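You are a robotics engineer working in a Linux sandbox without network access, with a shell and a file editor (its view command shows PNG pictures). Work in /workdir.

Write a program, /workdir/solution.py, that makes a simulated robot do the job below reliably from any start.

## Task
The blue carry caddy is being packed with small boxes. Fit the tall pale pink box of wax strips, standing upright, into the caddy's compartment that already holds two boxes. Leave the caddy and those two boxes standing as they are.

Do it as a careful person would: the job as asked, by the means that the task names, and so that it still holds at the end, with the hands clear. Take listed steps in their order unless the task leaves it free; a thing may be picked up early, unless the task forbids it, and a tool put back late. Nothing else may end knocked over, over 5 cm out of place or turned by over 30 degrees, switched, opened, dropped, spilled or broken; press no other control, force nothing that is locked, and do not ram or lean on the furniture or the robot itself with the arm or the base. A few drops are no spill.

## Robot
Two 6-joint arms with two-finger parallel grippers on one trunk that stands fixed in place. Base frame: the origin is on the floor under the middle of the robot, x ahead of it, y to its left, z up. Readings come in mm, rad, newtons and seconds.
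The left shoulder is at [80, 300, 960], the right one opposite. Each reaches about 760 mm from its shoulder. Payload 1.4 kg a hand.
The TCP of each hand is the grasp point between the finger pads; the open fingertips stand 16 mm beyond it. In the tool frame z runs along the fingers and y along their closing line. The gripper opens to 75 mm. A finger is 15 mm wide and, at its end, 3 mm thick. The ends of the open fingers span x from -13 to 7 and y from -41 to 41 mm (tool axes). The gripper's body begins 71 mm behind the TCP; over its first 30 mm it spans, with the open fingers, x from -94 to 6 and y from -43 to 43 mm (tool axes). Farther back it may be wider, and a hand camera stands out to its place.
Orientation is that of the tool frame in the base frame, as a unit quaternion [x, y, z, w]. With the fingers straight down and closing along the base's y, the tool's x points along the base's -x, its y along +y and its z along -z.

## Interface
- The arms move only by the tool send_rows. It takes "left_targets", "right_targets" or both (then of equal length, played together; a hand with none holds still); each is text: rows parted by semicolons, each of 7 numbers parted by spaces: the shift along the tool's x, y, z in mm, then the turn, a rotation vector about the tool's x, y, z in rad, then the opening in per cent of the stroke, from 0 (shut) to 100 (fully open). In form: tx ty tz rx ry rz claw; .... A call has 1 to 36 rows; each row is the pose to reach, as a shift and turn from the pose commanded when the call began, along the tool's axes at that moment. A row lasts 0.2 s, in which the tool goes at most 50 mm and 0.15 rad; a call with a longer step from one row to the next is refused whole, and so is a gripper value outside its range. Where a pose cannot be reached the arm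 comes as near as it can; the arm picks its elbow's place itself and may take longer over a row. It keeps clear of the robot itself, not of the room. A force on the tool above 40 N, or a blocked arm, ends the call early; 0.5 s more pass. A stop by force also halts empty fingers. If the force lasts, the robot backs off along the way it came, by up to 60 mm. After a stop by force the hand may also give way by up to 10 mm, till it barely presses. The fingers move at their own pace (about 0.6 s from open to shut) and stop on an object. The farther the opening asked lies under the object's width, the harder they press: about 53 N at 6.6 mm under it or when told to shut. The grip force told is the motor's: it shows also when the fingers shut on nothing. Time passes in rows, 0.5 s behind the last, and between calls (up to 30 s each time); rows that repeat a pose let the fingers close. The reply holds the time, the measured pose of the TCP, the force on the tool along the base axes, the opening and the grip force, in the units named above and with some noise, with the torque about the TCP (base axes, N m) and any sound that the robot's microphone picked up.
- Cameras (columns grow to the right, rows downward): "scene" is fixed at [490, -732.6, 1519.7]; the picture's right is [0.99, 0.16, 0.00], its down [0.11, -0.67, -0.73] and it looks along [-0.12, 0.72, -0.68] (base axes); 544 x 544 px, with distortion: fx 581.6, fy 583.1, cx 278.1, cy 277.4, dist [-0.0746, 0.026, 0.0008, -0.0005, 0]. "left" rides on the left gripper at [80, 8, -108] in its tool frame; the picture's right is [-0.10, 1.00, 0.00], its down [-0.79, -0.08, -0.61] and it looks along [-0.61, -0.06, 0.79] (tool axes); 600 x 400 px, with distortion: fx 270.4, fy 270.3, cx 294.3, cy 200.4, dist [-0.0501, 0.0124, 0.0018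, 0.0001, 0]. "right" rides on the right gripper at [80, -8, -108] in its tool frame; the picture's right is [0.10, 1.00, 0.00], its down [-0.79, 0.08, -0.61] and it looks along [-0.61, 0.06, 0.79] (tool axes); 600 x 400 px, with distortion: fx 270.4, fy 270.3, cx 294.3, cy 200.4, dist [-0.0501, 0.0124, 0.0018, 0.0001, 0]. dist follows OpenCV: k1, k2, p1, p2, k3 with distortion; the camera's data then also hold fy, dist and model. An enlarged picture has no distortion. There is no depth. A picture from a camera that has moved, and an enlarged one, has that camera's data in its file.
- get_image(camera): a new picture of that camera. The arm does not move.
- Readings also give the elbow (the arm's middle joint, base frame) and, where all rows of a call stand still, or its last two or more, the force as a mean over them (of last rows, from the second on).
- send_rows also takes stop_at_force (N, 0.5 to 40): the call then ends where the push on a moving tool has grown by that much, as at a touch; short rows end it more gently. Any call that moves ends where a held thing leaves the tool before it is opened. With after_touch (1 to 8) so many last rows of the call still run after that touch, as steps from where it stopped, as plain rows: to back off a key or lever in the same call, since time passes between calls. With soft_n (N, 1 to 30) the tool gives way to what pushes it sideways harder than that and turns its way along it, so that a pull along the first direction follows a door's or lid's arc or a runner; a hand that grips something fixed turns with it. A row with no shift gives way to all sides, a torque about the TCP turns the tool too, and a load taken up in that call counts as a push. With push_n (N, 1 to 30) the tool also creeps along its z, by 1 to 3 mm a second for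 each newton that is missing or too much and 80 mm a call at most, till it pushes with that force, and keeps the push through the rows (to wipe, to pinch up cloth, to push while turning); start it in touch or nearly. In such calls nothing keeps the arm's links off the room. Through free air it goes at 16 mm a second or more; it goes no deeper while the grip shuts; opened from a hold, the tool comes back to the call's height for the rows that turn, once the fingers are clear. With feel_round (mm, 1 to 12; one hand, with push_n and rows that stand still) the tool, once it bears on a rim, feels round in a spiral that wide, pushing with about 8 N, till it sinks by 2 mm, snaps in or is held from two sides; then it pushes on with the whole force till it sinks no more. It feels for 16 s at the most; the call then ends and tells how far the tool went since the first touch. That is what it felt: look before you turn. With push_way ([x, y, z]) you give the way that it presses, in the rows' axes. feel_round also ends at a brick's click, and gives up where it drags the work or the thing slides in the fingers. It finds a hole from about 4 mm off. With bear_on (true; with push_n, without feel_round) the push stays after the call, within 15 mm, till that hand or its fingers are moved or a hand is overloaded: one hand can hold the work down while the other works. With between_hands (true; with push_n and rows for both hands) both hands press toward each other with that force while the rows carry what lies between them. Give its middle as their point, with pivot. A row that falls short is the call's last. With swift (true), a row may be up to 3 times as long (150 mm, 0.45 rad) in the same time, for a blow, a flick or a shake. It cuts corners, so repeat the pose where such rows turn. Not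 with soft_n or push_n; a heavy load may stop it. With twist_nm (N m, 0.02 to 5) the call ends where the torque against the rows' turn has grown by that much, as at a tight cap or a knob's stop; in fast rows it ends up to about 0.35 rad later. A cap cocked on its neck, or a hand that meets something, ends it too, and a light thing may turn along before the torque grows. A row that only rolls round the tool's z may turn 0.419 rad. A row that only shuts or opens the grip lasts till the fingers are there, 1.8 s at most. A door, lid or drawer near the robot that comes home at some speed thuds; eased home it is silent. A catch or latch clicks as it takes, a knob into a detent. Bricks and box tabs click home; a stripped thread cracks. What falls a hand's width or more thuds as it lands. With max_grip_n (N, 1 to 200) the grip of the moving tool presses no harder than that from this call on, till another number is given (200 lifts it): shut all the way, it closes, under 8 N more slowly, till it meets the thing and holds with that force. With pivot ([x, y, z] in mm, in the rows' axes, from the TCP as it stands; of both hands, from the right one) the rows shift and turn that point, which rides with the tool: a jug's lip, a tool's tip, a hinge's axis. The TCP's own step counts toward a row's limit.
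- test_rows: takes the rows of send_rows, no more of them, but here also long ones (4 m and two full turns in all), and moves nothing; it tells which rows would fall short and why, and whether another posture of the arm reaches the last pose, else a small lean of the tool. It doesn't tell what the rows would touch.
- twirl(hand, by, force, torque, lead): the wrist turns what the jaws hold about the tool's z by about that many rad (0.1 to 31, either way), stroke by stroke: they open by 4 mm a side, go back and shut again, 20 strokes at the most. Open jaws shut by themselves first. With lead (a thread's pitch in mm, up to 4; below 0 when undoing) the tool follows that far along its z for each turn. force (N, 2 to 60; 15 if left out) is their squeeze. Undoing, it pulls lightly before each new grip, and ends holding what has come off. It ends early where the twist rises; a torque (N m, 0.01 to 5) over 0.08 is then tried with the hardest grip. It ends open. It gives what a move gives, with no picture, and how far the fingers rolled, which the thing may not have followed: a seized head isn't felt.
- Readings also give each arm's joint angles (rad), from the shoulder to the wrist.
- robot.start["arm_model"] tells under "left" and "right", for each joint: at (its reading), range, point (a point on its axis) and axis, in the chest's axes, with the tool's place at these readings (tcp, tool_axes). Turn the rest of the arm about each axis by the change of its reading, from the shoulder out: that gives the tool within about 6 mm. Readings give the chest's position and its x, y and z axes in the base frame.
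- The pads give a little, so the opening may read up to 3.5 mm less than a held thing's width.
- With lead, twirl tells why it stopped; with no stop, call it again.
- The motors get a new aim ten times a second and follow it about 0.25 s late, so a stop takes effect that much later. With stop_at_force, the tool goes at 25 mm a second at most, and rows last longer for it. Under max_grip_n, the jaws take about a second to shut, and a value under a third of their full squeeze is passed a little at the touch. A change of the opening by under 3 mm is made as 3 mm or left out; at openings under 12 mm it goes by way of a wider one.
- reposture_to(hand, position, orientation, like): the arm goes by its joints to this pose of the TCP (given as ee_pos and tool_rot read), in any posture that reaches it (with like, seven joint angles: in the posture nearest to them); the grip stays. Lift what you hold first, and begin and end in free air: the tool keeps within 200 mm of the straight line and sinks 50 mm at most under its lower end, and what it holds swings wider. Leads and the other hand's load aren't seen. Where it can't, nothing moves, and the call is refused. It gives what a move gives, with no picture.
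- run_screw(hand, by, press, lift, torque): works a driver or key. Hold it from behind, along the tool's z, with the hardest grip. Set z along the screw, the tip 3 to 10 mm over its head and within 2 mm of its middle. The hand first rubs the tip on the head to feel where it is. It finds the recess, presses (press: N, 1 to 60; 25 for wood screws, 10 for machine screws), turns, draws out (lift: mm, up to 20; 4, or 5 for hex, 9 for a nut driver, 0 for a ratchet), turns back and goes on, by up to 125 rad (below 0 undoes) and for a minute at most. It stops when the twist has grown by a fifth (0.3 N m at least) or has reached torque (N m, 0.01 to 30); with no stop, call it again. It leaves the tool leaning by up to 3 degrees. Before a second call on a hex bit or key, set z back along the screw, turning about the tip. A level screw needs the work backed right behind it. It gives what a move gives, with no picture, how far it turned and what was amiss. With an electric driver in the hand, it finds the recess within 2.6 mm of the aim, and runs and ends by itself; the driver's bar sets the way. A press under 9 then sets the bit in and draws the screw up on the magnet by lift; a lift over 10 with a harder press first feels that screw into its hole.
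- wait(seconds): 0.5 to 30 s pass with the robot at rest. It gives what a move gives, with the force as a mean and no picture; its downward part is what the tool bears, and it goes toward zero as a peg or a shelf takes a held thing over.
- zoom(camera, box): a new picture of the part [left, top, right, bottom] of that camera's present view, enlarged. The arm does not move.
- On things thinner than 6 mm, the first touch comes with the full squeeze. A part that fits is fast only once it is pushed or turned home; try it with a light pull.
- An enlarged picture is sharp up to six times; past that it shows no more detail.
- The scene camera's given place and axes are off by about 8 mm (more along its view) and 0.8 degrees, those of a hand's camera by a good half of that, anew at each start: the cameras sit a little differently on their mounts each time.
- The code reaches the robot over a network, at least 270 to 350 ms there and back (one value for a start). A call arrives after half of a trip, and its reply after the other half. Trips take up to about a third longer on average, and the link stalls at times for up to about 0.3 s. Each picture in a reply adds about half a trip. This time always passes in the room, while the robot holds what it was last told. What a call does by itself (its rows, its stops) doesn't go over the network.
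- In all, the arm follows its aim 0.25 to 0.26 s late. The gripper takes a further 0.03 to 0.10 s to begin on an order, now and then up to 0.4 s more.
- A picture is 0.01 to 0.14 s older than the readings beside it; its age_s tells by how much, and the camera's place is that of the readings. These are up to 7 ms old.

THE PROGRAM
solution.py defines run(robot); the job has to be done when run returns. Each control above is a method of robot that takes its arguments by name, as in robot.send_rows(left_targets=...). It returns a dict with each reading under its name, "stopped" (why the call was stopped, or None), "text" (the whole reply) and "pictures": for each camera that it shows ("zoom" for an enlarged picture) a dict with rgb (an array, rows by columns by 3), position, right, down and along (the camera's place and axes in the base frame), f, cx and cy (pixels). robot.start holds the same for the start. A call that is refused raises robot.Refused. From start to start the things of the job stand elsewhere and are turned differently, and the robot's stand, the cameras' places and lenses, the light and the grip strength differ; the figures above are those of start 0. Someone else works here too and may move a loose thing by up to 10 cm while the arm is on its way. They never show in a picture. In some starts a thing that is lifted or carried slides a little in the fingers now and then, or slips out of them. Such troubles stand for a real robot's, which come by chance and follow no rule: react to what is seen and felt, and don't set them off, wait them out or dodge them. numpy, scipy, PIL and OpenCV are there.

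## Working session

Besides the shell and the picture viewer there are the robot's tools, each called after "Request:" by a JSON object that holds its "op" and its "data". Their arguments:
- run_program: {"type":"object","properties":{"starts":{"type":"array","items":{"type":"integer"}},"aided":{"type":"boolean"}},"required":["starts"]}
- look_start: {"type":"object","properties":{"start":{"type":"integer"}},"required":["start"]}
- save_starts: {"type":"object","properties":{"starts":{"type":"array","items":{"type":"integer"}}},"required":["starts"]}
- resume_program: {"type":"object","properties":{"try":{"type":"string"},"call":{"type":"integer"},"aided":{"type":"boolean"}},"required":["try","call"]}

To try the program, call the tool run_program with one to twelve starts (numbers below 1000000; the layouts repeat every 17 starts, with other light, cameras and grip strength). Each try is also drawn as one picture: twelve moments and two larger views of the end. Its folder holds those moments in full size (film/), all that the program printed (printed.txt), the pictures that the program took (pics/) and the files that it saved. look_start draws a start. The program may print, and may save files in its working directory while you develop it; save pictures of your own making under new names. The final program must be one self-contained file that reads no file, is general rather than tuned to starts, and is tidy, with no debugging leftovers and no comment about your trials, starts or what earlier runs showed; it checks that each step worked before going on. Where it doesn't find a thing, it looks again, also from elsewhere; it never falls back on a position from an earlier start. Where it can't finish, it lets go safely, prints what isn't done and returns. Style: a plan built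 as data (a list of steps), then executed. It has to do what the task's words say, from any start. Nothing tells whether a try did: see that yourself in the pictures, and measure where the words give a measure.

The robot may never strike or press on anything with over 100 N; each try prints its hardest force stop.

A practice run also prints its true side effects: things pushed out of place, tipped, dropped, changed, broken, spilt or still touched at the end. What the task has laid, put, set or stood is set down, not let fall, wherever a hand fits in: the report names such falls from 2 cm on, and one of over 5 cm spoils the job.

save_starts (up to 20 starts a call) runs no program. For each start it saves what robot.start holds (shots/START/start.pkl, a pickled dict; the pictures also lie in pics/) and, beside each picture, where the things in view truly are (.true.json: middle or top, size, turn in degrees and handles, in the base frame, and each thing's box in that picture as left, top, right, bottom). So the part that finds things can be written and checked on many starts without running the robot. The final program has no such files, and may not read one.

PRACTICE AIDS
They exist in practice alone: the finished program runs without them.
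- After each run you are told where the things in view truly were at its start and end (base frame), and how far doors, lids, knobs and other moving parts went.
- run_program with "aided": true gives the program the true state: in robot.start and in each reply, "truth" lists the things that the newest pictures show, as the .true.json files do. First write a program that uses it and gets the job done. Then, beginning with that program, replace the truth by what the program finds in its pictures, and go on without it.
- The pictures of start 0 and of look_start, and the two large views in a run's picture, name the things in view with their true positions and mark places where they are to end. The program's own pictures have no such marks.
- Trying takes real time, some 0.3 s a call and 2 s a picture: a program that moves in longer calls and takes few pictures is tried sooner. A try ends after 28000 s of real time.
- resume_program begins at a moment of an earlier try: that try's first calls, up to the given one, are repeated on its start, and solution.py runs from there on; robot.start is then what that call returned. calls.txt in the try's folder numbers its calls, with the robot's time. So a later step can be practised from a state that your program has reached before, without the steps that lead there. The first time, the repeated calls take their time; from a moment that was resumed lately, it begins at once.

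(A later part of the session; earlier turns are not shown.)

View /workdir/pics/m0.png

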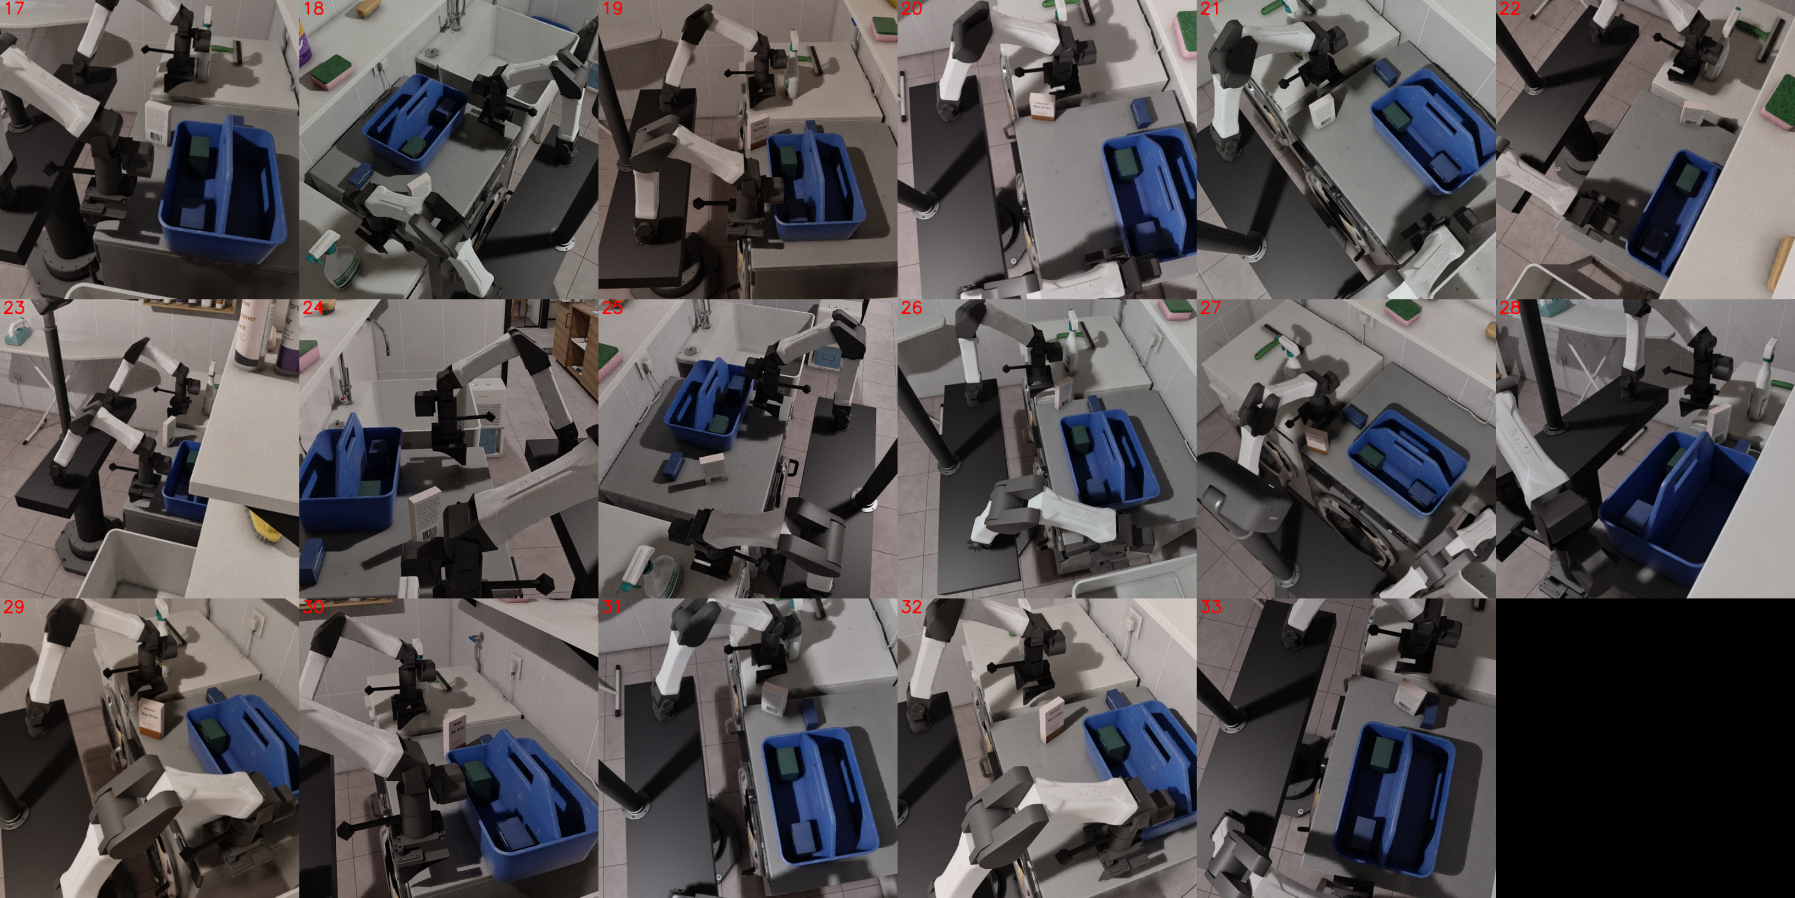

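```bash
cd /workdir; mkdir -p dev; cat > solution.py <<'EOF'
import numpy as np, pickle
from scipy.spatial.transform import Rotation as Rot

def pose(r,h): return np.array(r[h+'_ee_pos'],float), Rot.from_quat(r[h+'_tool_rot']).as_matrix()
def tool(az,th):
    a=np.array([np.cos(az),np.sin(az),0]); u=np.array([0,0,1.])
    z=a*np.sin(th)-u*np.cos(th); x=-a*np.cos(th)-u*np.sin(th)
    return np.stack([x,np.cross(z,x),z],1)
def run(robot):
    log=[]
    cmd={h:pose(robot.start,h) for h in ('left','right')}
    def move(h,p,R,g=100):
        p0,R0=cmd[h]; d=R0.T@(np.array(p)-p0); w=Rot.from_matrix(R0.T@R).as_rotvec()
        n=int(max(np.linalg.norm(d)/30,np.linalg.norm(w)/0.1))+1
        rows=[list(d*k/n)+list(w*k/n)+[g] for k in range(1,n+1)]; rows+=rows[-1:]*2
        r=robot.send_rows(**{h+'_targets':';'.join(' '.join('%.4f'%v for v in x) for x in rows)})
        cmd[h]=(np.array(p,float),R)
        q,Q=pose(r,h)
        print(h,'cmd',np.round(p),'err',np.round(q-p,1),np.round(np.degrees(Rot.from_matrix(Q@R.T).as_rotvec()),1),r['stopped'],list(r['pictures']),r[h+'_wrist_force'],r[h+'_joint angles'])
        return r
    def pic(c,box=None):
        r=robot.get_image(camera=c) if box is None else robot.zoom(camera=c,box=box)
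        log.append((c,box,r)); return r
    r=move('left',cmd['left'][0]+[-100,0,150],tool(0,0.2)); print(r['text'])
    move('right',cmd['right'][0]+[-20,0,150],tool(0,0.2))
    pic('left');pic('right');r=pic('scene'); print(r['text'])
    r=pic('scene',[300,150,544,394]); print(r['text'], {k:(v if k!='rgb' else v.shape) for k,v in r['pictures']['zoom'].items()})
    move('left',[300,150,1120],tool(-0.7,0.3)); pic('left')
    move('right',[350,-250,1130],tool(0.3,0.35)); pic('right'); pic('left')
    r=pic('right',[150,50,450,250]);print({k:(v if k!='rgb' else v.shape) for k,v in r['pictures']['zoom'].items()})
    move('right',[400,-150,1100],tool(0.4,1.1)); pic('right'); pic('left'); pic('scene')
    move('right',[400,-150,1100],tool(0.4,1.1),30); pic('right'); 
    move('right',[400,-150,1100],tool(0.4,1.1),0); pic('right'); 
    print(robot.test_rows(right_targets='0 0 100 0 0 0 100; 0 0 500 0 0 0 100'))
    pickle.dump(log,open('log.pkl','wb'))
EOF
```

```text
(no output)
```

Request:
{"op": "run_program", "data": {"starts": [4], "aided": true}}

```text
start 4: the program ran to its end; ended at 21 s after 21 calls; force stops 0; side effects: none; picture: runs/003_start4/film.png
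truly, at the start (base frame, mm): wax strips box middle [367.0, 199.0, 917.0], turned 177.0 degrees; caddy top [538.0, -70.0, 854.0], turned -90.0 degrees; tumble dryer start button middle [262.0, -265.0, 760.0], slid to -0.0 (shut 0.0, open 2.0); tumble dryer water tank middle [336.0, 178.0, 768.0], slid to 0.0 (shut 0.0, open 200.0); tumble dryer power button middle [262.0, -160.0, 760.0], slid to -0.0 (shut 0.0, open 2.0); spray bottle middle [470.0, 500.0, 985.0], turned -90.0 degrees; cotton buds box middle [538.0, -180.0, 896.0], turned -90.0 degrees; contact lenses box middle [650.0, 210.0, 875.0], turned -90.0 degrees; cotton buds box middle [538.0, 40.0, 896.0], turned -90.0 degrees; spray bottle trigger middle [470.0, 537.0, 1075.0], turned to -0.0 degrees (shut 0.0, open 20.0); tumble dryer program dial middle [254.0, -5.0, 776.0], turned to 0.0 degrees (shut 0.0, open 315.0); washing machine program dial middle [274.0, 635.0, 776.0], turned to 0.0 degrees (shut 0.0, open 315.0); carry caddy middle [597.0, -70.0, 955.0], turned -90.0 degrees
truly, at the end (base frame, mm): wax strips box middle [367.0, 199.0, 917.0], turned 177.0 degrees; caddy top [538.0, -70.0, 854.0], turned -90.0 degrees; cotton buds box middle [538.0, -180.0, 896.0], turned -90.0 degrees; carry caddy middle [597.0, -70.0, 955.0], turned -90.0 degrees; cotton buds box middle [538.0, 40.0, 896.0], turned -90.0 degrees; tumble dryer power button middle [262.0, -160.0, 760.0], slid to -0.0 (shut 0.0, open 2.0); tumble dryer water tank middle [336.0, 178.0, 768.0], slid to 0.0 (shut 0.0, open 200.0); tumble dryer start button middle [262.0, -265.0, 760.0], slid to -0.0 (shut 0.0, open 2.0); tumble dryer program dial middle [254.0, -5.0, 776.0], turned to 0.0 degrees (shut 0.0, open 315.0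); spray bottle middle [470.0, 500.0, 985.0], turned -90.0 degrees; spray bottle trigger middle [470.0, 537.0, 1075.0], turned to -0.0 degrees (shut 0.0, open 20.0); contact lenses box middle [650.0, 210.0, 875.0], turned -90.0 degrees; sponge middle [669.0, 168.0, 1316.0], turned -97.0 degrees
truly, parts that move: tumble dryer start button slides from 0 (shut) to 2 (open) mm: -0 at the start, -0 to -0 on the way, -0 at the end; tumble dryer water tank slides from 0 (shut) to 200 (open) mm: 0 at the start, 0 to 0 on the way, 0 at the end; tumble dryer power button slides from 0 (shut) to 2 (open) mm: -0 at the start, -0 to -0 on the way, -0 at the end; spray bottle trigger turns from 0 (shut) to 20 (open) degrees: -0 at the start, -0 to -0 on the way, -0 at the end; tumble dryer program dial turns from 0 (shut) to 315 (open) degrees: 0 at the start, 0 to 0 on the way, 0 at the end; washing machine program dial turns from 0 (shut) to 315 (open) degrees: 0 at the start, 0 to 0 on the way, 0 at the end; washing machine start button slides from 0 (shut) to 2 (open) mm: -0 at the start, -0 to -0 on the way, -0 at the end
{'stopped': None, 'text': 'right hand would fall short: row 2 (row 2: the arm is stretched; short by 82.0 mm and 0.0 rad; no clear posture reaches the last pose from here)', 'right hand would fall short': 'row 2 (row 2: the arm is stretched; short by 82.0 mm and 0.0 rad; no clear posture reaches the last pose from here)', 'truth': [{'name': 'wax strips box', 'centre': [367.0, 199.0, 917.0], 'size': [75.0, 25.0, 135.0], 'yaw': 177.0, 'tilt': 0, 'foot_top_z': [850.0, 985.0]}, {'name': 'caddy', 'top': [538.0, -70.0, 854.0], 'size': [316.0, 99.0], 'yaw': -90.0}, {'name': 'cotton buds box', 'centre': [538.0, -180.0, 896.0], 'size': [80.0, 50.0, 85.0], 'yaw': -90.0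, 'tilt': 0, 'foot_top_z': [854.0, 939.0]}, {'name': 'carry caddy', 'centre': [597.0, -70.0, 955.0], 'size': [360.0, 260.0, 210.0], 'yaw': -90.0, 'tilt': 0, 'foot_top_z': [850.0, 1060.0], 'handles': [[597.0, -70.0, 1048.0]]}, {'name': 'cotton buds box', 'centre': [538.0, 40.0, 896.0], 'size': [80.0, 50.0, 85.0], 'yaw': -90.0, 'tilt': 0, 'foot_top_z': [854.0, 939.0]}, {'name': 'tumble dryer power button', 'centre': [262.0, -160.0, 760.0], 'handles': [[260.0, -160.0, 760.0]], 'moves': 'slides', 'axis': [1.0, 0.0, 0.0], 'now': -0.0, 'shut_open': [0.0, 2.0]}, {'name': 'tumble dryer water tank', 'centre': [336.0, 178.0, 768.0], 'handles': [[240.0, 180.0, 751.0]], 'moves': 'slides', 'axis': [-1.0, 0.0, 0.0], 'now': 0.0, 'shut_open': [0.0, 200.0]}, {'name': 'tumble dryer start button', 'centre': [262.0, -265.0, 760.0], 'handles': [[260.0, -265.0, 760.0]], 'moves': 'slides', 'axis': [1.0, 0.0, 0.0], 'now': -0.0, 'shut_open': [0.0, 2.0]}, {'name': 'tumble dryer program dial', 'centre': [254.0, -5.0, 776.0], 'handles': [[252.0, -5.0, 776.0]], 'moves': 'turns', 'axis': [1.0, 0.0, 0.0], 'pivot': [264.0, -5.0, 776.0], 'now': 0.0, 'shut_open': [0.0, 315.0]}, {'name': 'spray bottle', 'centre': [470.0, 500.0, 985.0], 'size': [111.0, 58.0, 270.0], 'yaw': -90.0, 'tilt': 0, 'foot_top_z': [850.0, 1120.0]}, {'name': 'spray bottle trigger', 'centre': [470.0, 537.0, 1075.0], 'handles': [[470.0, 544.0, 1070.0]], 'moves': 'turns', 'axis': [-1.0, 0.0, 0.0], 'pivot': [470.0, 533.0, 1098.0], 'now': -0.0, 'shut_open': [0.0, 20.0]}, {'name': 'contact lenses box', 'centre': [650.0, 210.0, 875.0], 'size': [90.0, 35.0, 50.0], 'yaw': -90.0, 'tilt': 0, 'foot_top_z': [850.0, 900.0]}, {'name': 'sponge', 'centre': [669.0, 168.0, 1316.0], 'size': [95.0, 65.0, 32.0], 'yaw': -97.0, 'tilt': 0, 'foot_top_z': [1300.0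, 1332.0]}], 'pictures': {}}
```

```bash
cd /workdir; ls runs/003_start4 runs/003_start4/*/; cut -c1-600 runs/003_start4/printed.txt; cat runs/003_start4/calls.txt | cut -c1-200
```

```text
runs/003_start4:
calls.txt
film
film.png
log.pkl
pics
printed.txt
solution.py

runs/003_start4/film/:
00_0s.png
01_0s.png
02_5s.png
03_5s.png
04_6s.png
05_6s.png
06_11s.png
07_11s.png
08_16s.png
09_16s.png
10_21s.png
11_21s.png

runs/003_start4/pics/:
000_left.json
000_left.png
000_right.json
000_right.png
000_scene.json
000_scene.png
003_left.json
003_left.png
005_right.json
005_right.png
006_scene.json
006_scene.png
007_zoom.json
007_zoom.png
009_left.json
009_left.png
011_right.json
011_right.png
013_left.json
013_left.png
014_zoom.json
014_zoom.png
016_right.json
016_right.png
017_left.json
017_left.png
018_scene.json
018_scene.png
020_right.json
020_right.png
022_right.json
022_right.png
left cmd [ 297.  303. 1036.] err [ 2.  -0.7 -3.4] [0.2 0.4 0.1] None [] [1.4, -0.1, -0.7] [-0.005, -0.113, 0.0, 1.705, 1.358, 1.573, -0.005]
clock: 2.5
left_ee_pos: [298.8, 302.1, 1032.7]
left_tool_rot: [-0.001, 0.995, 0.002, 0.096]
left_wrist_force: [1.4, -0.1, -0.7]
left_mean force: [1.23, -0.23, -0.17]
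left_wrist_torque: [0.06, 0.0, 0.01]
left_gripper_width: 75.0
left_grasp_force: 0.1
left_joint angles: [-0.005, -0.113, 0.0, 1.705, 1.358, 1.573, -0.005]
left_elbow: [49.9, 300.2, 1222.0]
right_ee_pos: [307.4, -300.9, 884.7]
right_tool_rot: [0.0, 1.0, 0.002, 0.003]
right_wrist_force: [0.0, 0.3, -0.9]
right_mean force: [0.07, -0.04, -0.09]
right_wrist_torque: [0.0, -0.05, -0.02]
right_gripper_width: 75.0
right_grasp_force: 0.1
right_joint angles: [-0.005, 0.138, 0.0, 2.065, 0.932, 1.567, -0.003]
right_elbow: [116.0, -300.0, 1220.8]
left joints allow a turn about the tool's z of: [2.094, -2.094]
chest position: [0.3, 0.2, 960.0]
chest axes: [[1.0, 0.0, 0.0], [0.0, 1.0, 0.0], [0.0, 0.0, 1.0]]
right cmd [ 287. -301. 1035.] err [-0.1  0.8 -3. ] [ 0.   0.4 -0.2] None [] [-0.7, 0.3, -2.4] [0.0, -0.157, 0.0, 1.747, 1.361, 1.571, 0.002]
taken
2.18 times; it has an f, cx and cy of its own {'position': array([ 239.7, -235.7, 1789.7]), 'right': array([ 0.9328, -0.3605,  0.    ]), 'down': array([-0.333 , -0.8615, -0.3834]), 'along': array([ 0.1382,  0.3577, -0.9236]), 'f': 1250.3, 'cx': -48.0, 'cy': 284.3, 'age_s': 0.094, 'rgb': (544, 544, 3)}
left cmd [ 300  150 1120] err [  0.3  37.8 -22.8] [ 0.4  0.9 10.5] None [] [0.9, 0.1, 1.2] [0.433, -0.012, 0.0, 1.344, 1.529, 1.543, -0.08]
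right cmd [ 350 -250 1130] err [-16.3 -14.3 -23.6] [-0.6  1.6 -4.7] None [] [-4.7, -1.6, -6.6] [0.129, 0.01, 0.0, 1.285, 1.527, 1.546, -0.087]
{'position': array([ 228.5, -294.9, 1182.7]), 'right': array([-0.305 ,  0.9518, -0.0342]), 'down': array([0.5245, 0.1977, 0.8281]), 'along': array([ 0.7949,  0.2346, -0.5595]), 'f': 520.1, 'cx': 288.3, 'cy': 298.9, 'age_s': 0.038, 'rgb': (396, 600, 3)}
right cmd [ 400 -150 1100] err [ -9.  -16.  -28.6] [-0.6  2.2 -4.2] None [] [2.0, 0.7, 2.2] [0.414, -0.396, 0.0, 2.114, 0.365, 1.644, 0.045]
right cmd [ 400 -150 1100] err [ -9.2 -16.  -28.2] [-0.4  2.  -4.2] None [] [1.9, 0.5, 2.5] [0.414, -0.4, 0.0, 2.117, 0.36, 1.644, 0.045]
right cmd [ 400 -150 1100] err [ -9.5 -16.  -28.7] [-0.5  2.1 -4.2] None [] [0.5, -0.5, 0.1] [0.414, -0.4, 0.0, 2.117, 0.363, 1.644, 0.045]
{'stopped': None, 'text': 'right hand would fall short: row 2 (row 2: the arm is stretched; short by 82.0 mm and 0.0 rad; no clear posture reaches the last pose from here)', 'right hand would fall short': 'row 2 (row 2: the arm is stretched; short by 82.0 mm and 0.0 rad; no clear posture reaches the last pose from here)', 'truth': [{'name': 'wax strips box', 'centre': [367.0, 199.0, 917.0], 'size': [75.0, 25.0, 135.0], 'yaw': 177.0, 'tilt': 0, 'foot_top_z': [850.0, 985.0]}, {'name': 'caddy', 'top': [538.0, -70.0, 854.0], 'size': [316.0, 99.0], 'yaw': -90.0}, {'name': 'cotton buds box', 'centre
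1 2.5 s send_rows
2 4.9 s send_rows
3 5.2 s get_image
4 5.6 s get_image
5 6.1 s get_image
6 6.5 s zoom
7 8.9 s send_rows
8 9.2 s get_image
9 10.9 s send_rows
10 11.2 s get_image
11 11.7 s get_image
12 12.1 s zoom
13 15.0 s send_rows
14 15.4 s get_image
15 15.8 s get_image
16 16.2 s get_image
17 18.2 s send_rows
18 18.5 s get_image
19 20.3 s send_rows
20 20.6 s get_image
21 21.0 s test_rows
```

View /workdir/runs/003_start4/film.png

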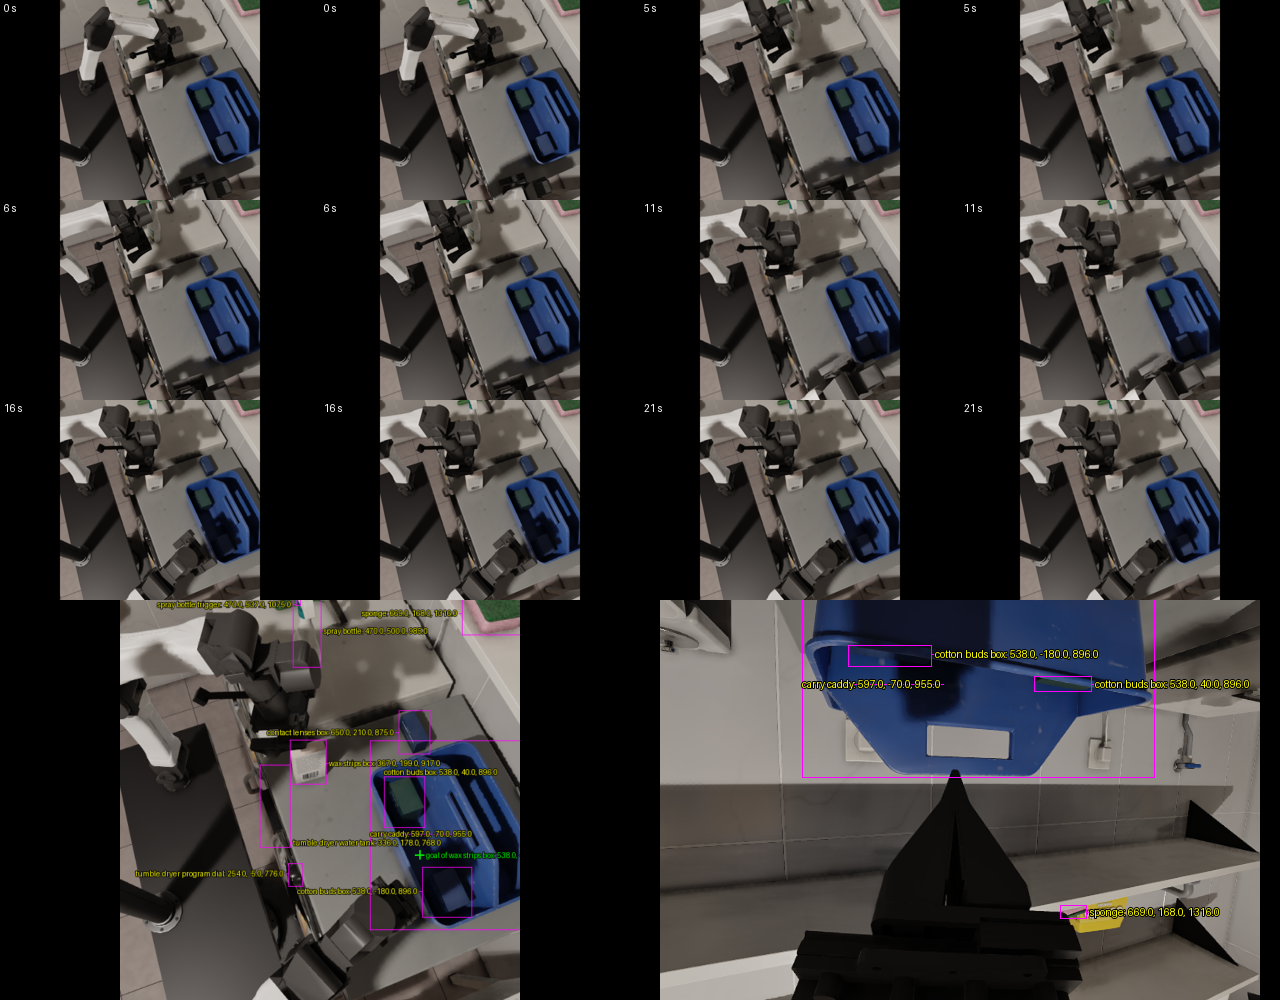

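```bash
cd /workdir; cat > dev/mont.py <<'EOF'
import cv2,numpy as np,sys,os
def mont(files,out,cols=3,w=600,h=400):
    ims=[]
    for f in files:
        im=cv2.imread(f) if isinstance(f,str) else f
        s=min(w/im.shape[1],h/im.shape[0]); im=cv2.resize(im,None,fx=s,fy=s,interpolation=cv2.INTER_AREA)
        c=np.zeros((h,w,3),np.uint8); c[:im.shape[0],:im.shape[1]]=im[:h,:w]
        if isinstance(f,str): cv2.putText(c,os.path.basename(f)[:-4],(3,14),0,.5,(0,255,255),1)
        ims.append(c)
    while len(ims)%cols: ims.append(ims[0]*0)
    cv2.imwrite(out,np.vstack([np.hstack(ims[k:k+cols]) for k in range(0,len(ims),cols)]))
if __name__=='__main__':
    cols,w,h=map(int,sys.argv[1].split(','))
    mont(sys.argv[2:],'/workdir/pics/m.png',cols,w,h)
EOF
cd runs/003_start4/pics; python3 /workdir/dev/mont.py 3,600,400 003_left.png 005_right.png 007_zoom.png 009_left.png 011_right.png 013_left.png 016_right.png 017_left.png 020_right.png
```

```text
(no output)
```

View /workdir/pics/m.png

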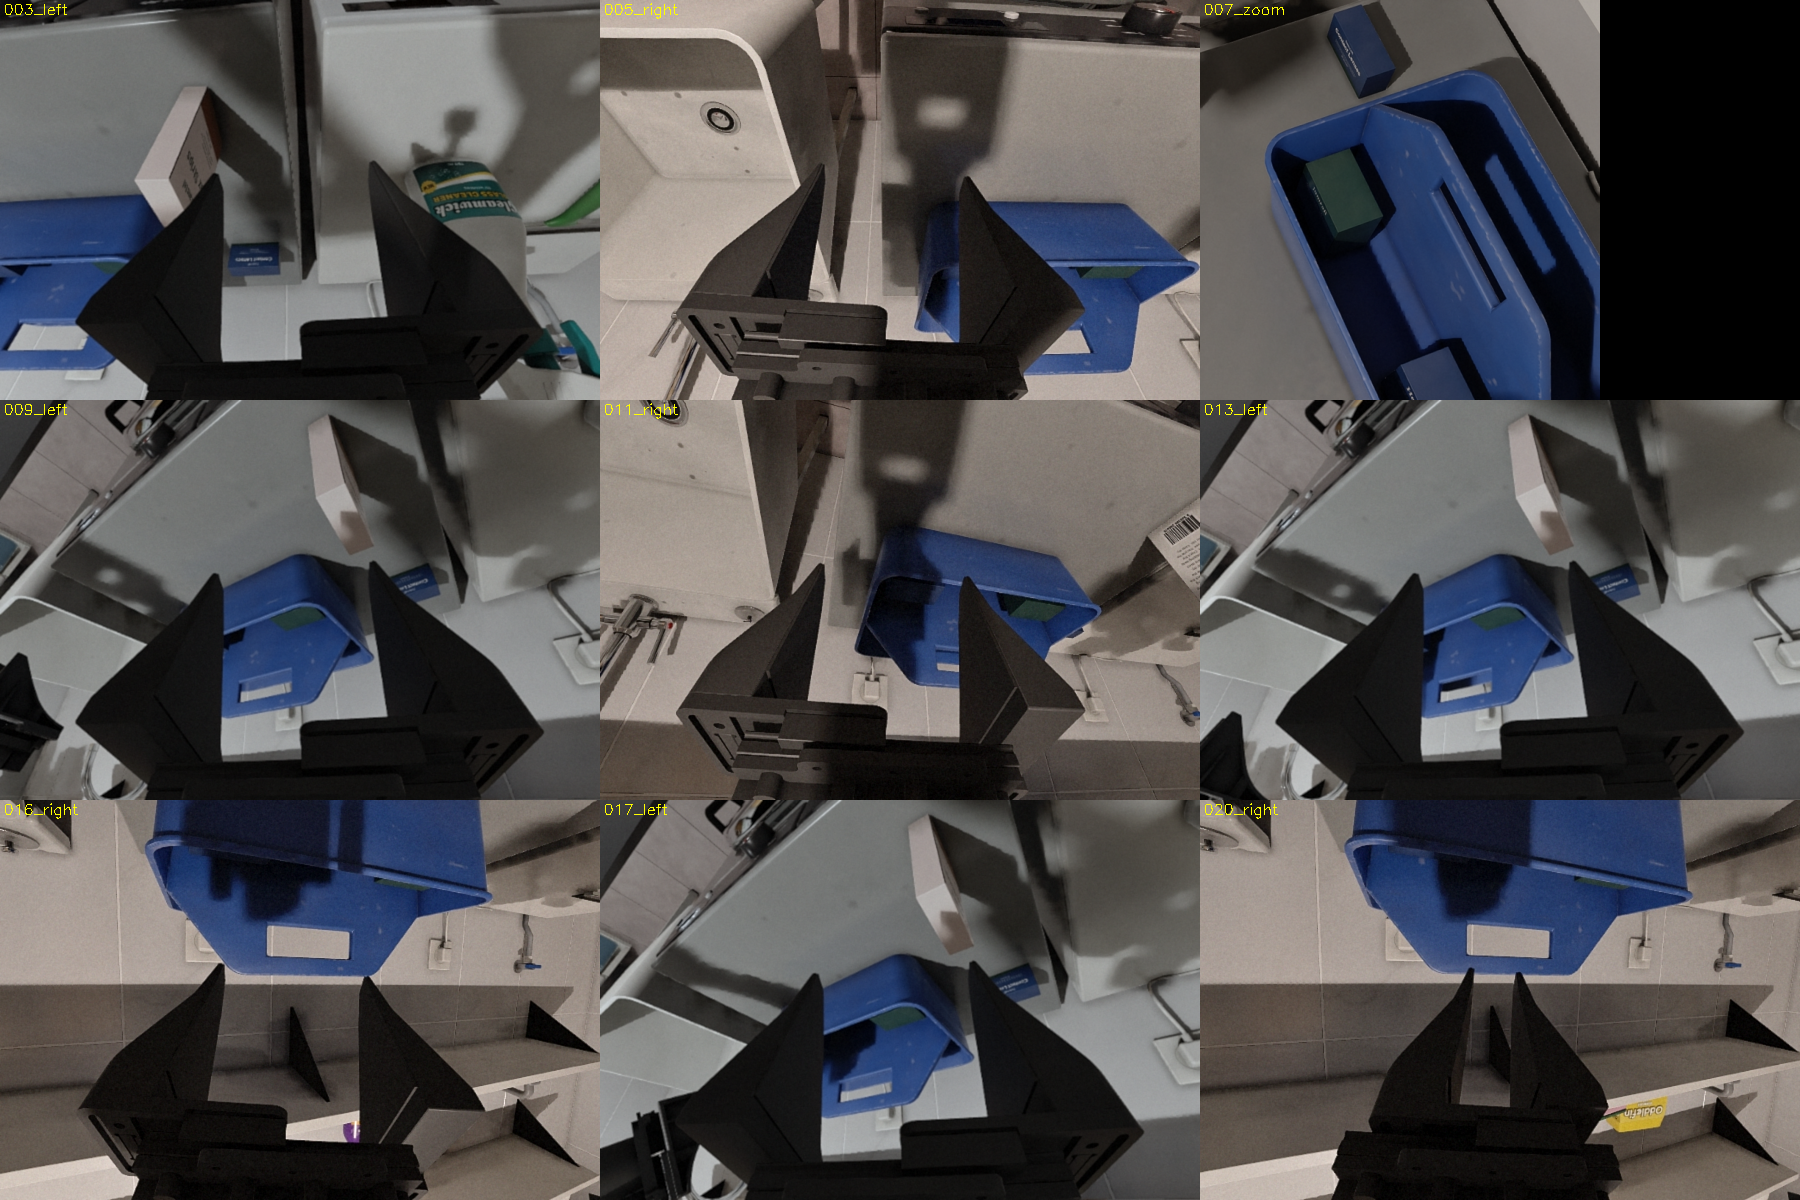

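```bash
cd /workdir; cat > dev/lib.py <<'EOF'
import numpy as np, cv2, pickle, json
from scipy.spatial.transform import Rotation as Rot
def project(p,X):
    X=np.asarray(X,float)-p['position']; z=X@p['along']; x=X@p['right']/z; y=X@p['down']/z
    d=p.get('dist')
    if d is not None:
        r2=np.minimum(x*x+y*y,3); k=1+d[0]*r2+d[1]*r2*r2
        x,y=x*k+2*d[2]*x*y+d[3]*(r2+2*x*x), y*k+d[2]*(r2+2*y*y)+2*d[3]*x*y
    return np.stack([p['f']*x+p['cx'],p.get('fy',p['f'])*y+p['cy']],-1)
def rz(a): return Rot.from_euler('z',a).as_matrix()
def box_edges(c,s,yaw):
    V=np.array([[i,j,k] for i in(-.5,.5) for j in(-.5,.5) for k in(-.5,.5)])*s@rz(np.radians(yaw)).T+c
    return [(V[a],V[b]) for a in range(8) for b in range(a) if bin(a^b).count('1')==1]
def draw(im,p,edges,col=(0,255,0),s=1):
    for a,b in edges:
        X=np.linspace(a,b,12)
        if ((X-p['position'])@p['along']).min()<10: continue
        q=(project(p,X)+.5)*s-.5
        cv2.polylines(im,[np.round(q*16).astype(np.int32)],False,col,1,cv2.LINE_AA,4)
def bgr(p,s=1,g=1):
    im=np.ascontiguousarray(p['rgb'][...,::-1])
    if g!=1: im=(255*(im/255.)**g).astype(np.uint8)
    return cv2.resize(im,None,fx=s,fy=s,interpolation=cv2.INTER_CUBIC) if s!=1 else im.copy()
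def truth(i):
    T={}
    for j in (i%17,i%17+17):
      for c in ['scene','left','right']:
        for t in json.load(open(f'/workdir/shots/{j}/pics/000_{c}.true.json'))['things']: T.setdefault(t['name'],t)
    return T
EOF
cat > dev/a1.py <<'EOF'
import sys; sys.path.insert(0,'/workdir/dev')
from lib import *; from mont import mont
L=pickle.load(open('runs/003_start4/log.pkl','rb'))
ims=[]
for k in [0,1,2,4,5,8]:
    c,b,r=L[k]; p=list(r['pictures'].values())[0]; im=bgr(p,1.5,.7)
    if k==0: print(r.keys())
    for t in r['truth']:
        if 'box' in t['name'] or 'carry' in t['name']: draw(im,p,box_edges(t['centre'],t['size'],t['yaw']),s=1.5)
        if 'carry' in t['name']: draw(im,p,box_edges(t['centre'][:2]+[850+60],[360,260,120],t['yaw']),(0,0,255),s=1.5)
    ims.append(im)
mont(ims,'pics/m.png',2,900,600)
EOF
python3 dev/a1.py
```

```text
dict_keys(['stopped', 'text', 'taken', 'truth', 'pictures'])
```

View /workdir/pics/m.png

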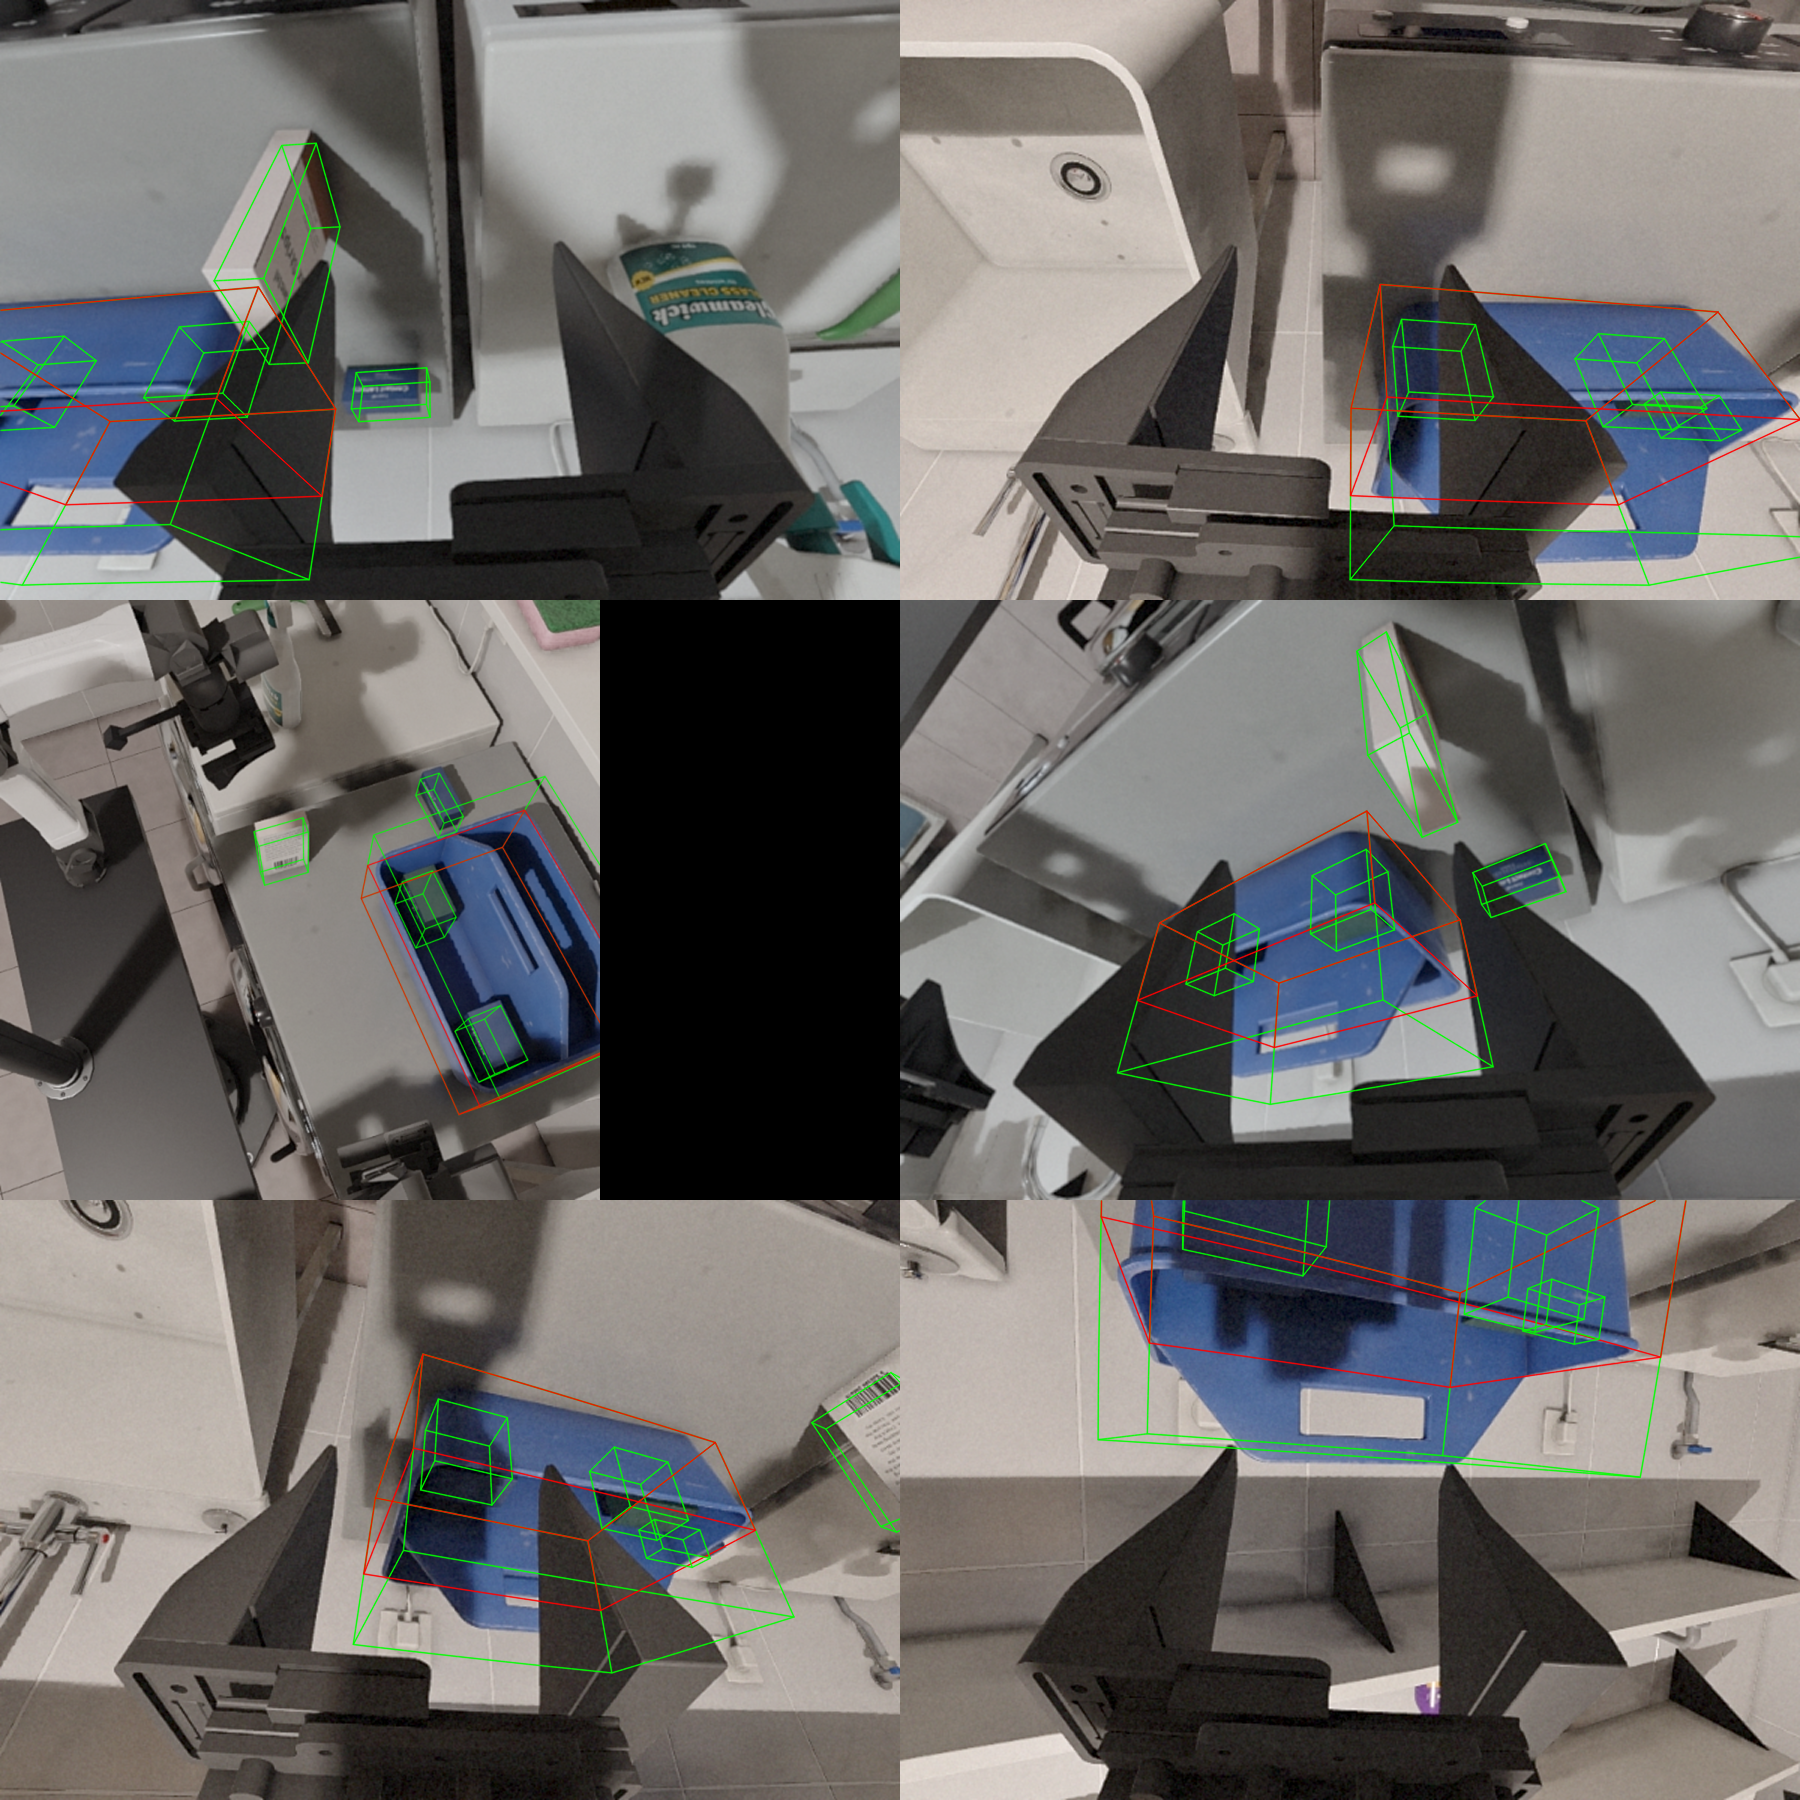

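```bash
cd /workdir; cat > dev/reach.py <<'EOF'
import sys; sys.path.insert(0,'/workdir/dev')
from lib import *
def tool(az,th):
    a=np.array([np.cos(az),np.sin(az),0]); u=np.array([0,0,1.])
    z=a*np.sin(th)-u*np.cos(th); x=-a*np.cos(th)-u*np.sin(th)
    return np.stack([x,np.cross(z,x),z],1)
LO=np.array([-2.58,-1.536,0.24,-1.536,0.035,-2.06]);HI=np.array([3.02,2.06,3.054,1.536,3.107,2.06])
def ik(s,p,R):
    W=p-43.4*R[:,0]-166.7*R[:,2]-[60,300*s,960]
    az=np.arctan2(W[1],W[0]); e=np.array([np.cos(az),np.sin(az),0]); n=np.array([-e[1],e[0],0])
    z=R[:,2]; q5=np.arcsin(z@n); pit=np.arctan2(z@e,z[2])%(2*np.pi)
    r=np.hypot(W[0],W[1])-20-73.8*np.sin(pit); h=W[2]-73.8*np.cos(pit)
    d=np.hypot(r,h); c=(d*d-264**2-252.3**2)/(2*264*252.3)
    if c>1: return None
    el=np.arccos(c); q1=np.arctan2(r,h)-np.arctan2(252.3*np.sin(el),264+252.3*np.cos(el))
    q3=el+.2405; q4=pit-q1-q3
    x0=e*np.cos(pit)-np.array([0,0,1])*np.sin(pit); roll=np.arctan2(np.cross(x0,R[:,0])@z,x0@R[:,0])
    return np.array([-s*az,q1,q3,q4,np.pi/2+s*q5,-s*roll])
def margin(s,p,R):
    q=ik(s,p,R)
    if q is None: return -1
    return min((q-LO-[0,0,.25,0,.15,0]).min(),(HI-q-[0,0,0,0,.15,0]).min())
if __name__=='__main__':
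    L=pickle.load(open('shots/9/start.pkl','rb'))
    for h,s in(('left',1),('right',-1)): print(ik(s,np.array(L[h+'_ee_pos']),Rot.from_quat(L[h+'_tool_rot']).as_matrix()).round(3),L[h+'_joint angles'])
    print(ik(-1,np.array([391,-166,1071.4]),Rot.from_rotvec(np.radians([-.6,2.2,-4.2])).as_matrix()@tool(.4,1.1)).round(3))
    for i in range(17):
        T=truth(i); b=np.array(T['wax strips box']['centre']); yaw=np.radians(T['wax strips box']['yaw']); g=np.array(T['carry caddy']['centre'])-[59,0,0]
        print(i,b[:2],T['wax strips box']['yaw'],g[:2])
        for s in (1,-1):
            o=[];o2=[]
            for th in range(0,81,10):
                off=min(18,th*.4)
                pk=[]
                for az in (yaw,yaw+np.pi):
                    R=tool(az,np.radians(th)); p=np.array([b[0]-off*np.cos(az),b[1]-off*np.sin(az),967])
                    if min(margin(s,p,R),margin(s,p+[0,0,20],R),margin(s,p-50*R[:,2],R))>.08: pk.append(int((np.degrees(az)+180)%360-180))
                pl=[]
                for az in np.radians(range(-120,121,10)):
                    R=tool(az,np.radians(th)); p=np.array([g[0]-off*np.cos(az),g[1]-off*np.sin(az),971])
                    if min(margin(s,p,R),margin(s,p+[0,0,135],R))>.08: pl.append(int(round(np.degrees(az))))
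                if pk: o.append('%d:%s'%(th,pk))
                if pl: o2.append('%d:[%d,%d]'%(th,min(pl),max(pl)))
            print('  ','LR'[s<0],'pick',' '.join(o),'| place',' '.join(o2))
EOF
python3 dev/reach.py
```

```text
[-0.003  0.135  2.069  0.934  1.579 -0.003] [-0.005, 0.138, 0.0, 2.065, 0.934, 1.578, -0.003]
[-0.288  0.455  1.648  1.04   1.578 -0.296] [-0.288, 0.457, 0.0, 1.648, 1.04, 1.578, -0.297]
[ 0.414 -0.398  2.116  0.365  1.645  0.046]
0 [411.   9.] 164.0 [ 541. -201.]
   L pick 20:[-16] 30:[-16] 40:[-16] 50:[-16] 60:[-16] 70:[-16] 80:[-16] | place 80:[-70,-20]
   R pick 30:[-16] 40:[-16] 50:[-16] 60:[-16] 70:[-16] | place 40:[-20,40] 50:[-30,60] 60:[-40,70] 70:[-50,70] 80:[-40,60]
1 [418. 120.] 69.0 [ 534. -120.]
   L pick  | place 70:[-70,-10] 80:[-90,0]
   R pick 40:[69] 50:[69] 60:[69] 70:[69] 80:[69] | place 40:[0,40] 50:[-20,60] 60:[-30,70] 70:[-40,80] 80:[-30,70]
2 [411.  75.] 26.0 [ 503. -170.]
   L pick 20:[26] 30:[26] 40:[26] 50:[26] 60:[26] 70:[26] | place 70:[-70,-20] 80:[-90,-10]
   R pick 30:[26] 40:[26] 50:[26] 60:[26] 70:[26] 80:[26] | place 40:[-20,50] 50:[-30,70] 60:[-40,70] 70:[-40,80] 80:[-40,70]
3 [368. 223.] -19.0 [ 574. -120.]
   L pick 10:[-19] 20:[-19] 30:[-19] 40:[-19] 50:[-19] 60:[-19] 70:[-19] | place 70:[-60,-20] 80:[-70,0]
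   R pick  | place 50:[-10,50] 60:[-20,60] 70:[-30,70] 80:[-40,70]
4 [367. 199.] 177.0 [538. -70.]
   L pick 10:[-3] 20:[-3] 30:[-3] 40:[-3] 50:[-3] 60:[-3] 70:[-3] 80:[-3] | place 60:[-60,-10] 70:[-80,0] 80:[-90,10]
   R pick  | place 50:[-10,60] 60:[-20,70] 70:[-30,80] 80:[-30,80]
5 [540. 151.] -160.0 [ 625. -170.]
   L pick 30:[20] 40:[20] 50:[20] 60:[20] 70:[20] 80:[20] | place 
   R pick 60:[20] 70:[20] 80:[20] | place 60:[-20,50] 70:[-30,60] 80:[-40,70]
6 [438.  98.] -108.0 [ 591. -184.]
   L pick  | place 80:[-50,-40]
   R pick 40:[72] 50:[72] 60:[72] 70:[72] 80:[72] | place 50:[-10,40] 60:[-30,60] 70:[-40,60] 80:[-40,70]
7 [508.  28.] 34.0 [ 651. -170.]
   L pick 60:[34] 70:[34] | place 
   R pick 40:[34] 50:[34] 60:[34] 70:[34] 80:[34] | place 60:[-10,30] 70:[-30,50] 80:[-40,60]
8 [449.  48.] 29.0 [ 491. -232.]
   L pick 40:[29] 50:[29] 60:[29] 70:[29] | place 80:[-80,-20]
   R pick 30:[29] 40:[29] 50:[29] 60:[29] 70:[29] 80:[29] | place 30:[-10,30] 40:[-30,50] 50:[-40,60] 60:[-50,70] 70:[-50,70] 80:[-40,60]
9 [435. 218.] -148.0 [ 447. -120.]
   L pick 10:[32] 20:[32] 30:[32] 40:[32] 50:[32] 60:[32] 70:[32] | place 50:[-60,-40] 60:[-80,-10] 70:[-90,0] 80:[-100,10]
   R pick 50:[32] 60:[32] 70:[32] 80:[32] | place 30:[0,50] 40:[-20,70] 50:[-30,80] 60:[-30,80] 70:[-30,80] 80:[-20,70]
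10 [360. 231.] -69.0 [435. -70.]
   L pick 10:[-69] 20:[-69] 30:[-69] 40:[-69] 50:[-69] 60:[-69] 70:[-69] | place 50:[-80,-10] 60:[-90,0] 70:[-100,10] 80:[-100,10]
   R pick 60:[111] 70:[111] 80:[111] | place 30:[20,50] 40:[-10,70] 50:[-20,80] 60:[-30,90] 70:[-30,90] 80:[-20,80]
11 [457. 204.] -113.0 [ 438. -120.]
   L pick  | place 50:[-60,-30] 60:[-90,-10] 70:[-100,0] 80:[-100,10]
   R pick 50:[67] 60:[67] 70:[67] 80:[67] | place 30:[0,50] 40:[-20,70] 50:[-30,80] 60:[-30,80] 70:[-30,80] 80:[-20,70]
12 [406. 157.] -44.0 [555. -70.]
   L pick 10:[-44] 20:[-44] 30:[-44] 40:[-44] 50:[-44] 60:[-44] 70:[-44] 80:[-44] | place 60:[-50,-20] 70:[-70,0] 80:[-80,10]
   R pick  | place 50:[0,50] 60:[-20,70] 70:[-30,80] 80:[-30,80]
13 [548.  89.] 27.0 [ 541. -230.]
   L pick 40:[27] 50:[27] 60:[27] 70:[27] 80:[27] | place 80:[-60,-40]
   R pick 50:[27] 60:[27] 70:[27] 80:[27] | place 40:[-20,40] 50:[-40,50] 60:[-50,60] 70:[-50,70] 80:[-40,60]
14 [415. 255.] 148.0 [414. -70.]
   L pick 10:[-32] 20:[-32] 30:[-32] 40:[-32] 50:[-32] 60:[-32] 70:[-32] 80:[-32] | place 40:[-60,-30] 50:[-90,-10] 60:[-100,0] 70:[-100,10] 80:[-100,10]
   R pick  | place 30:[10,60] 40:[-10,80] 50:[-20,90] 60:[-20,90] 70:[-30,90] 80:[-20,80]
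15 [444. 120.] 23.0 [ 571. -120.]
   L pick 20:[23] 30:[23] 40:[23] 50:[23] 60:[23] 70:[23] | place 70:[-60,-20] 80:[-80,0]
   R pick 40:[23] 50:[23] 60:[23] 70:[23] 80:[23] | place 50:[-10,50] 60:[-20,60] 70:[-30,70] 80:[-40,70]
16 [453. 171.] 159.0 [ 413. -120.]
   L pick 20:[-21] 30:[-21] 40:[-21] 50:[-21] 60:[-21] 70:[-21] 80:[-21] | place 50:[-70,-30] 60:[-90,-10] 70:[-100,0] 80:[-110,10]
   R pick  | place 30:[0,60] 40:[-20,70] 50:[-30,80] 60:[-30,80] 70:[-30,90] 80:[-20,70]
```

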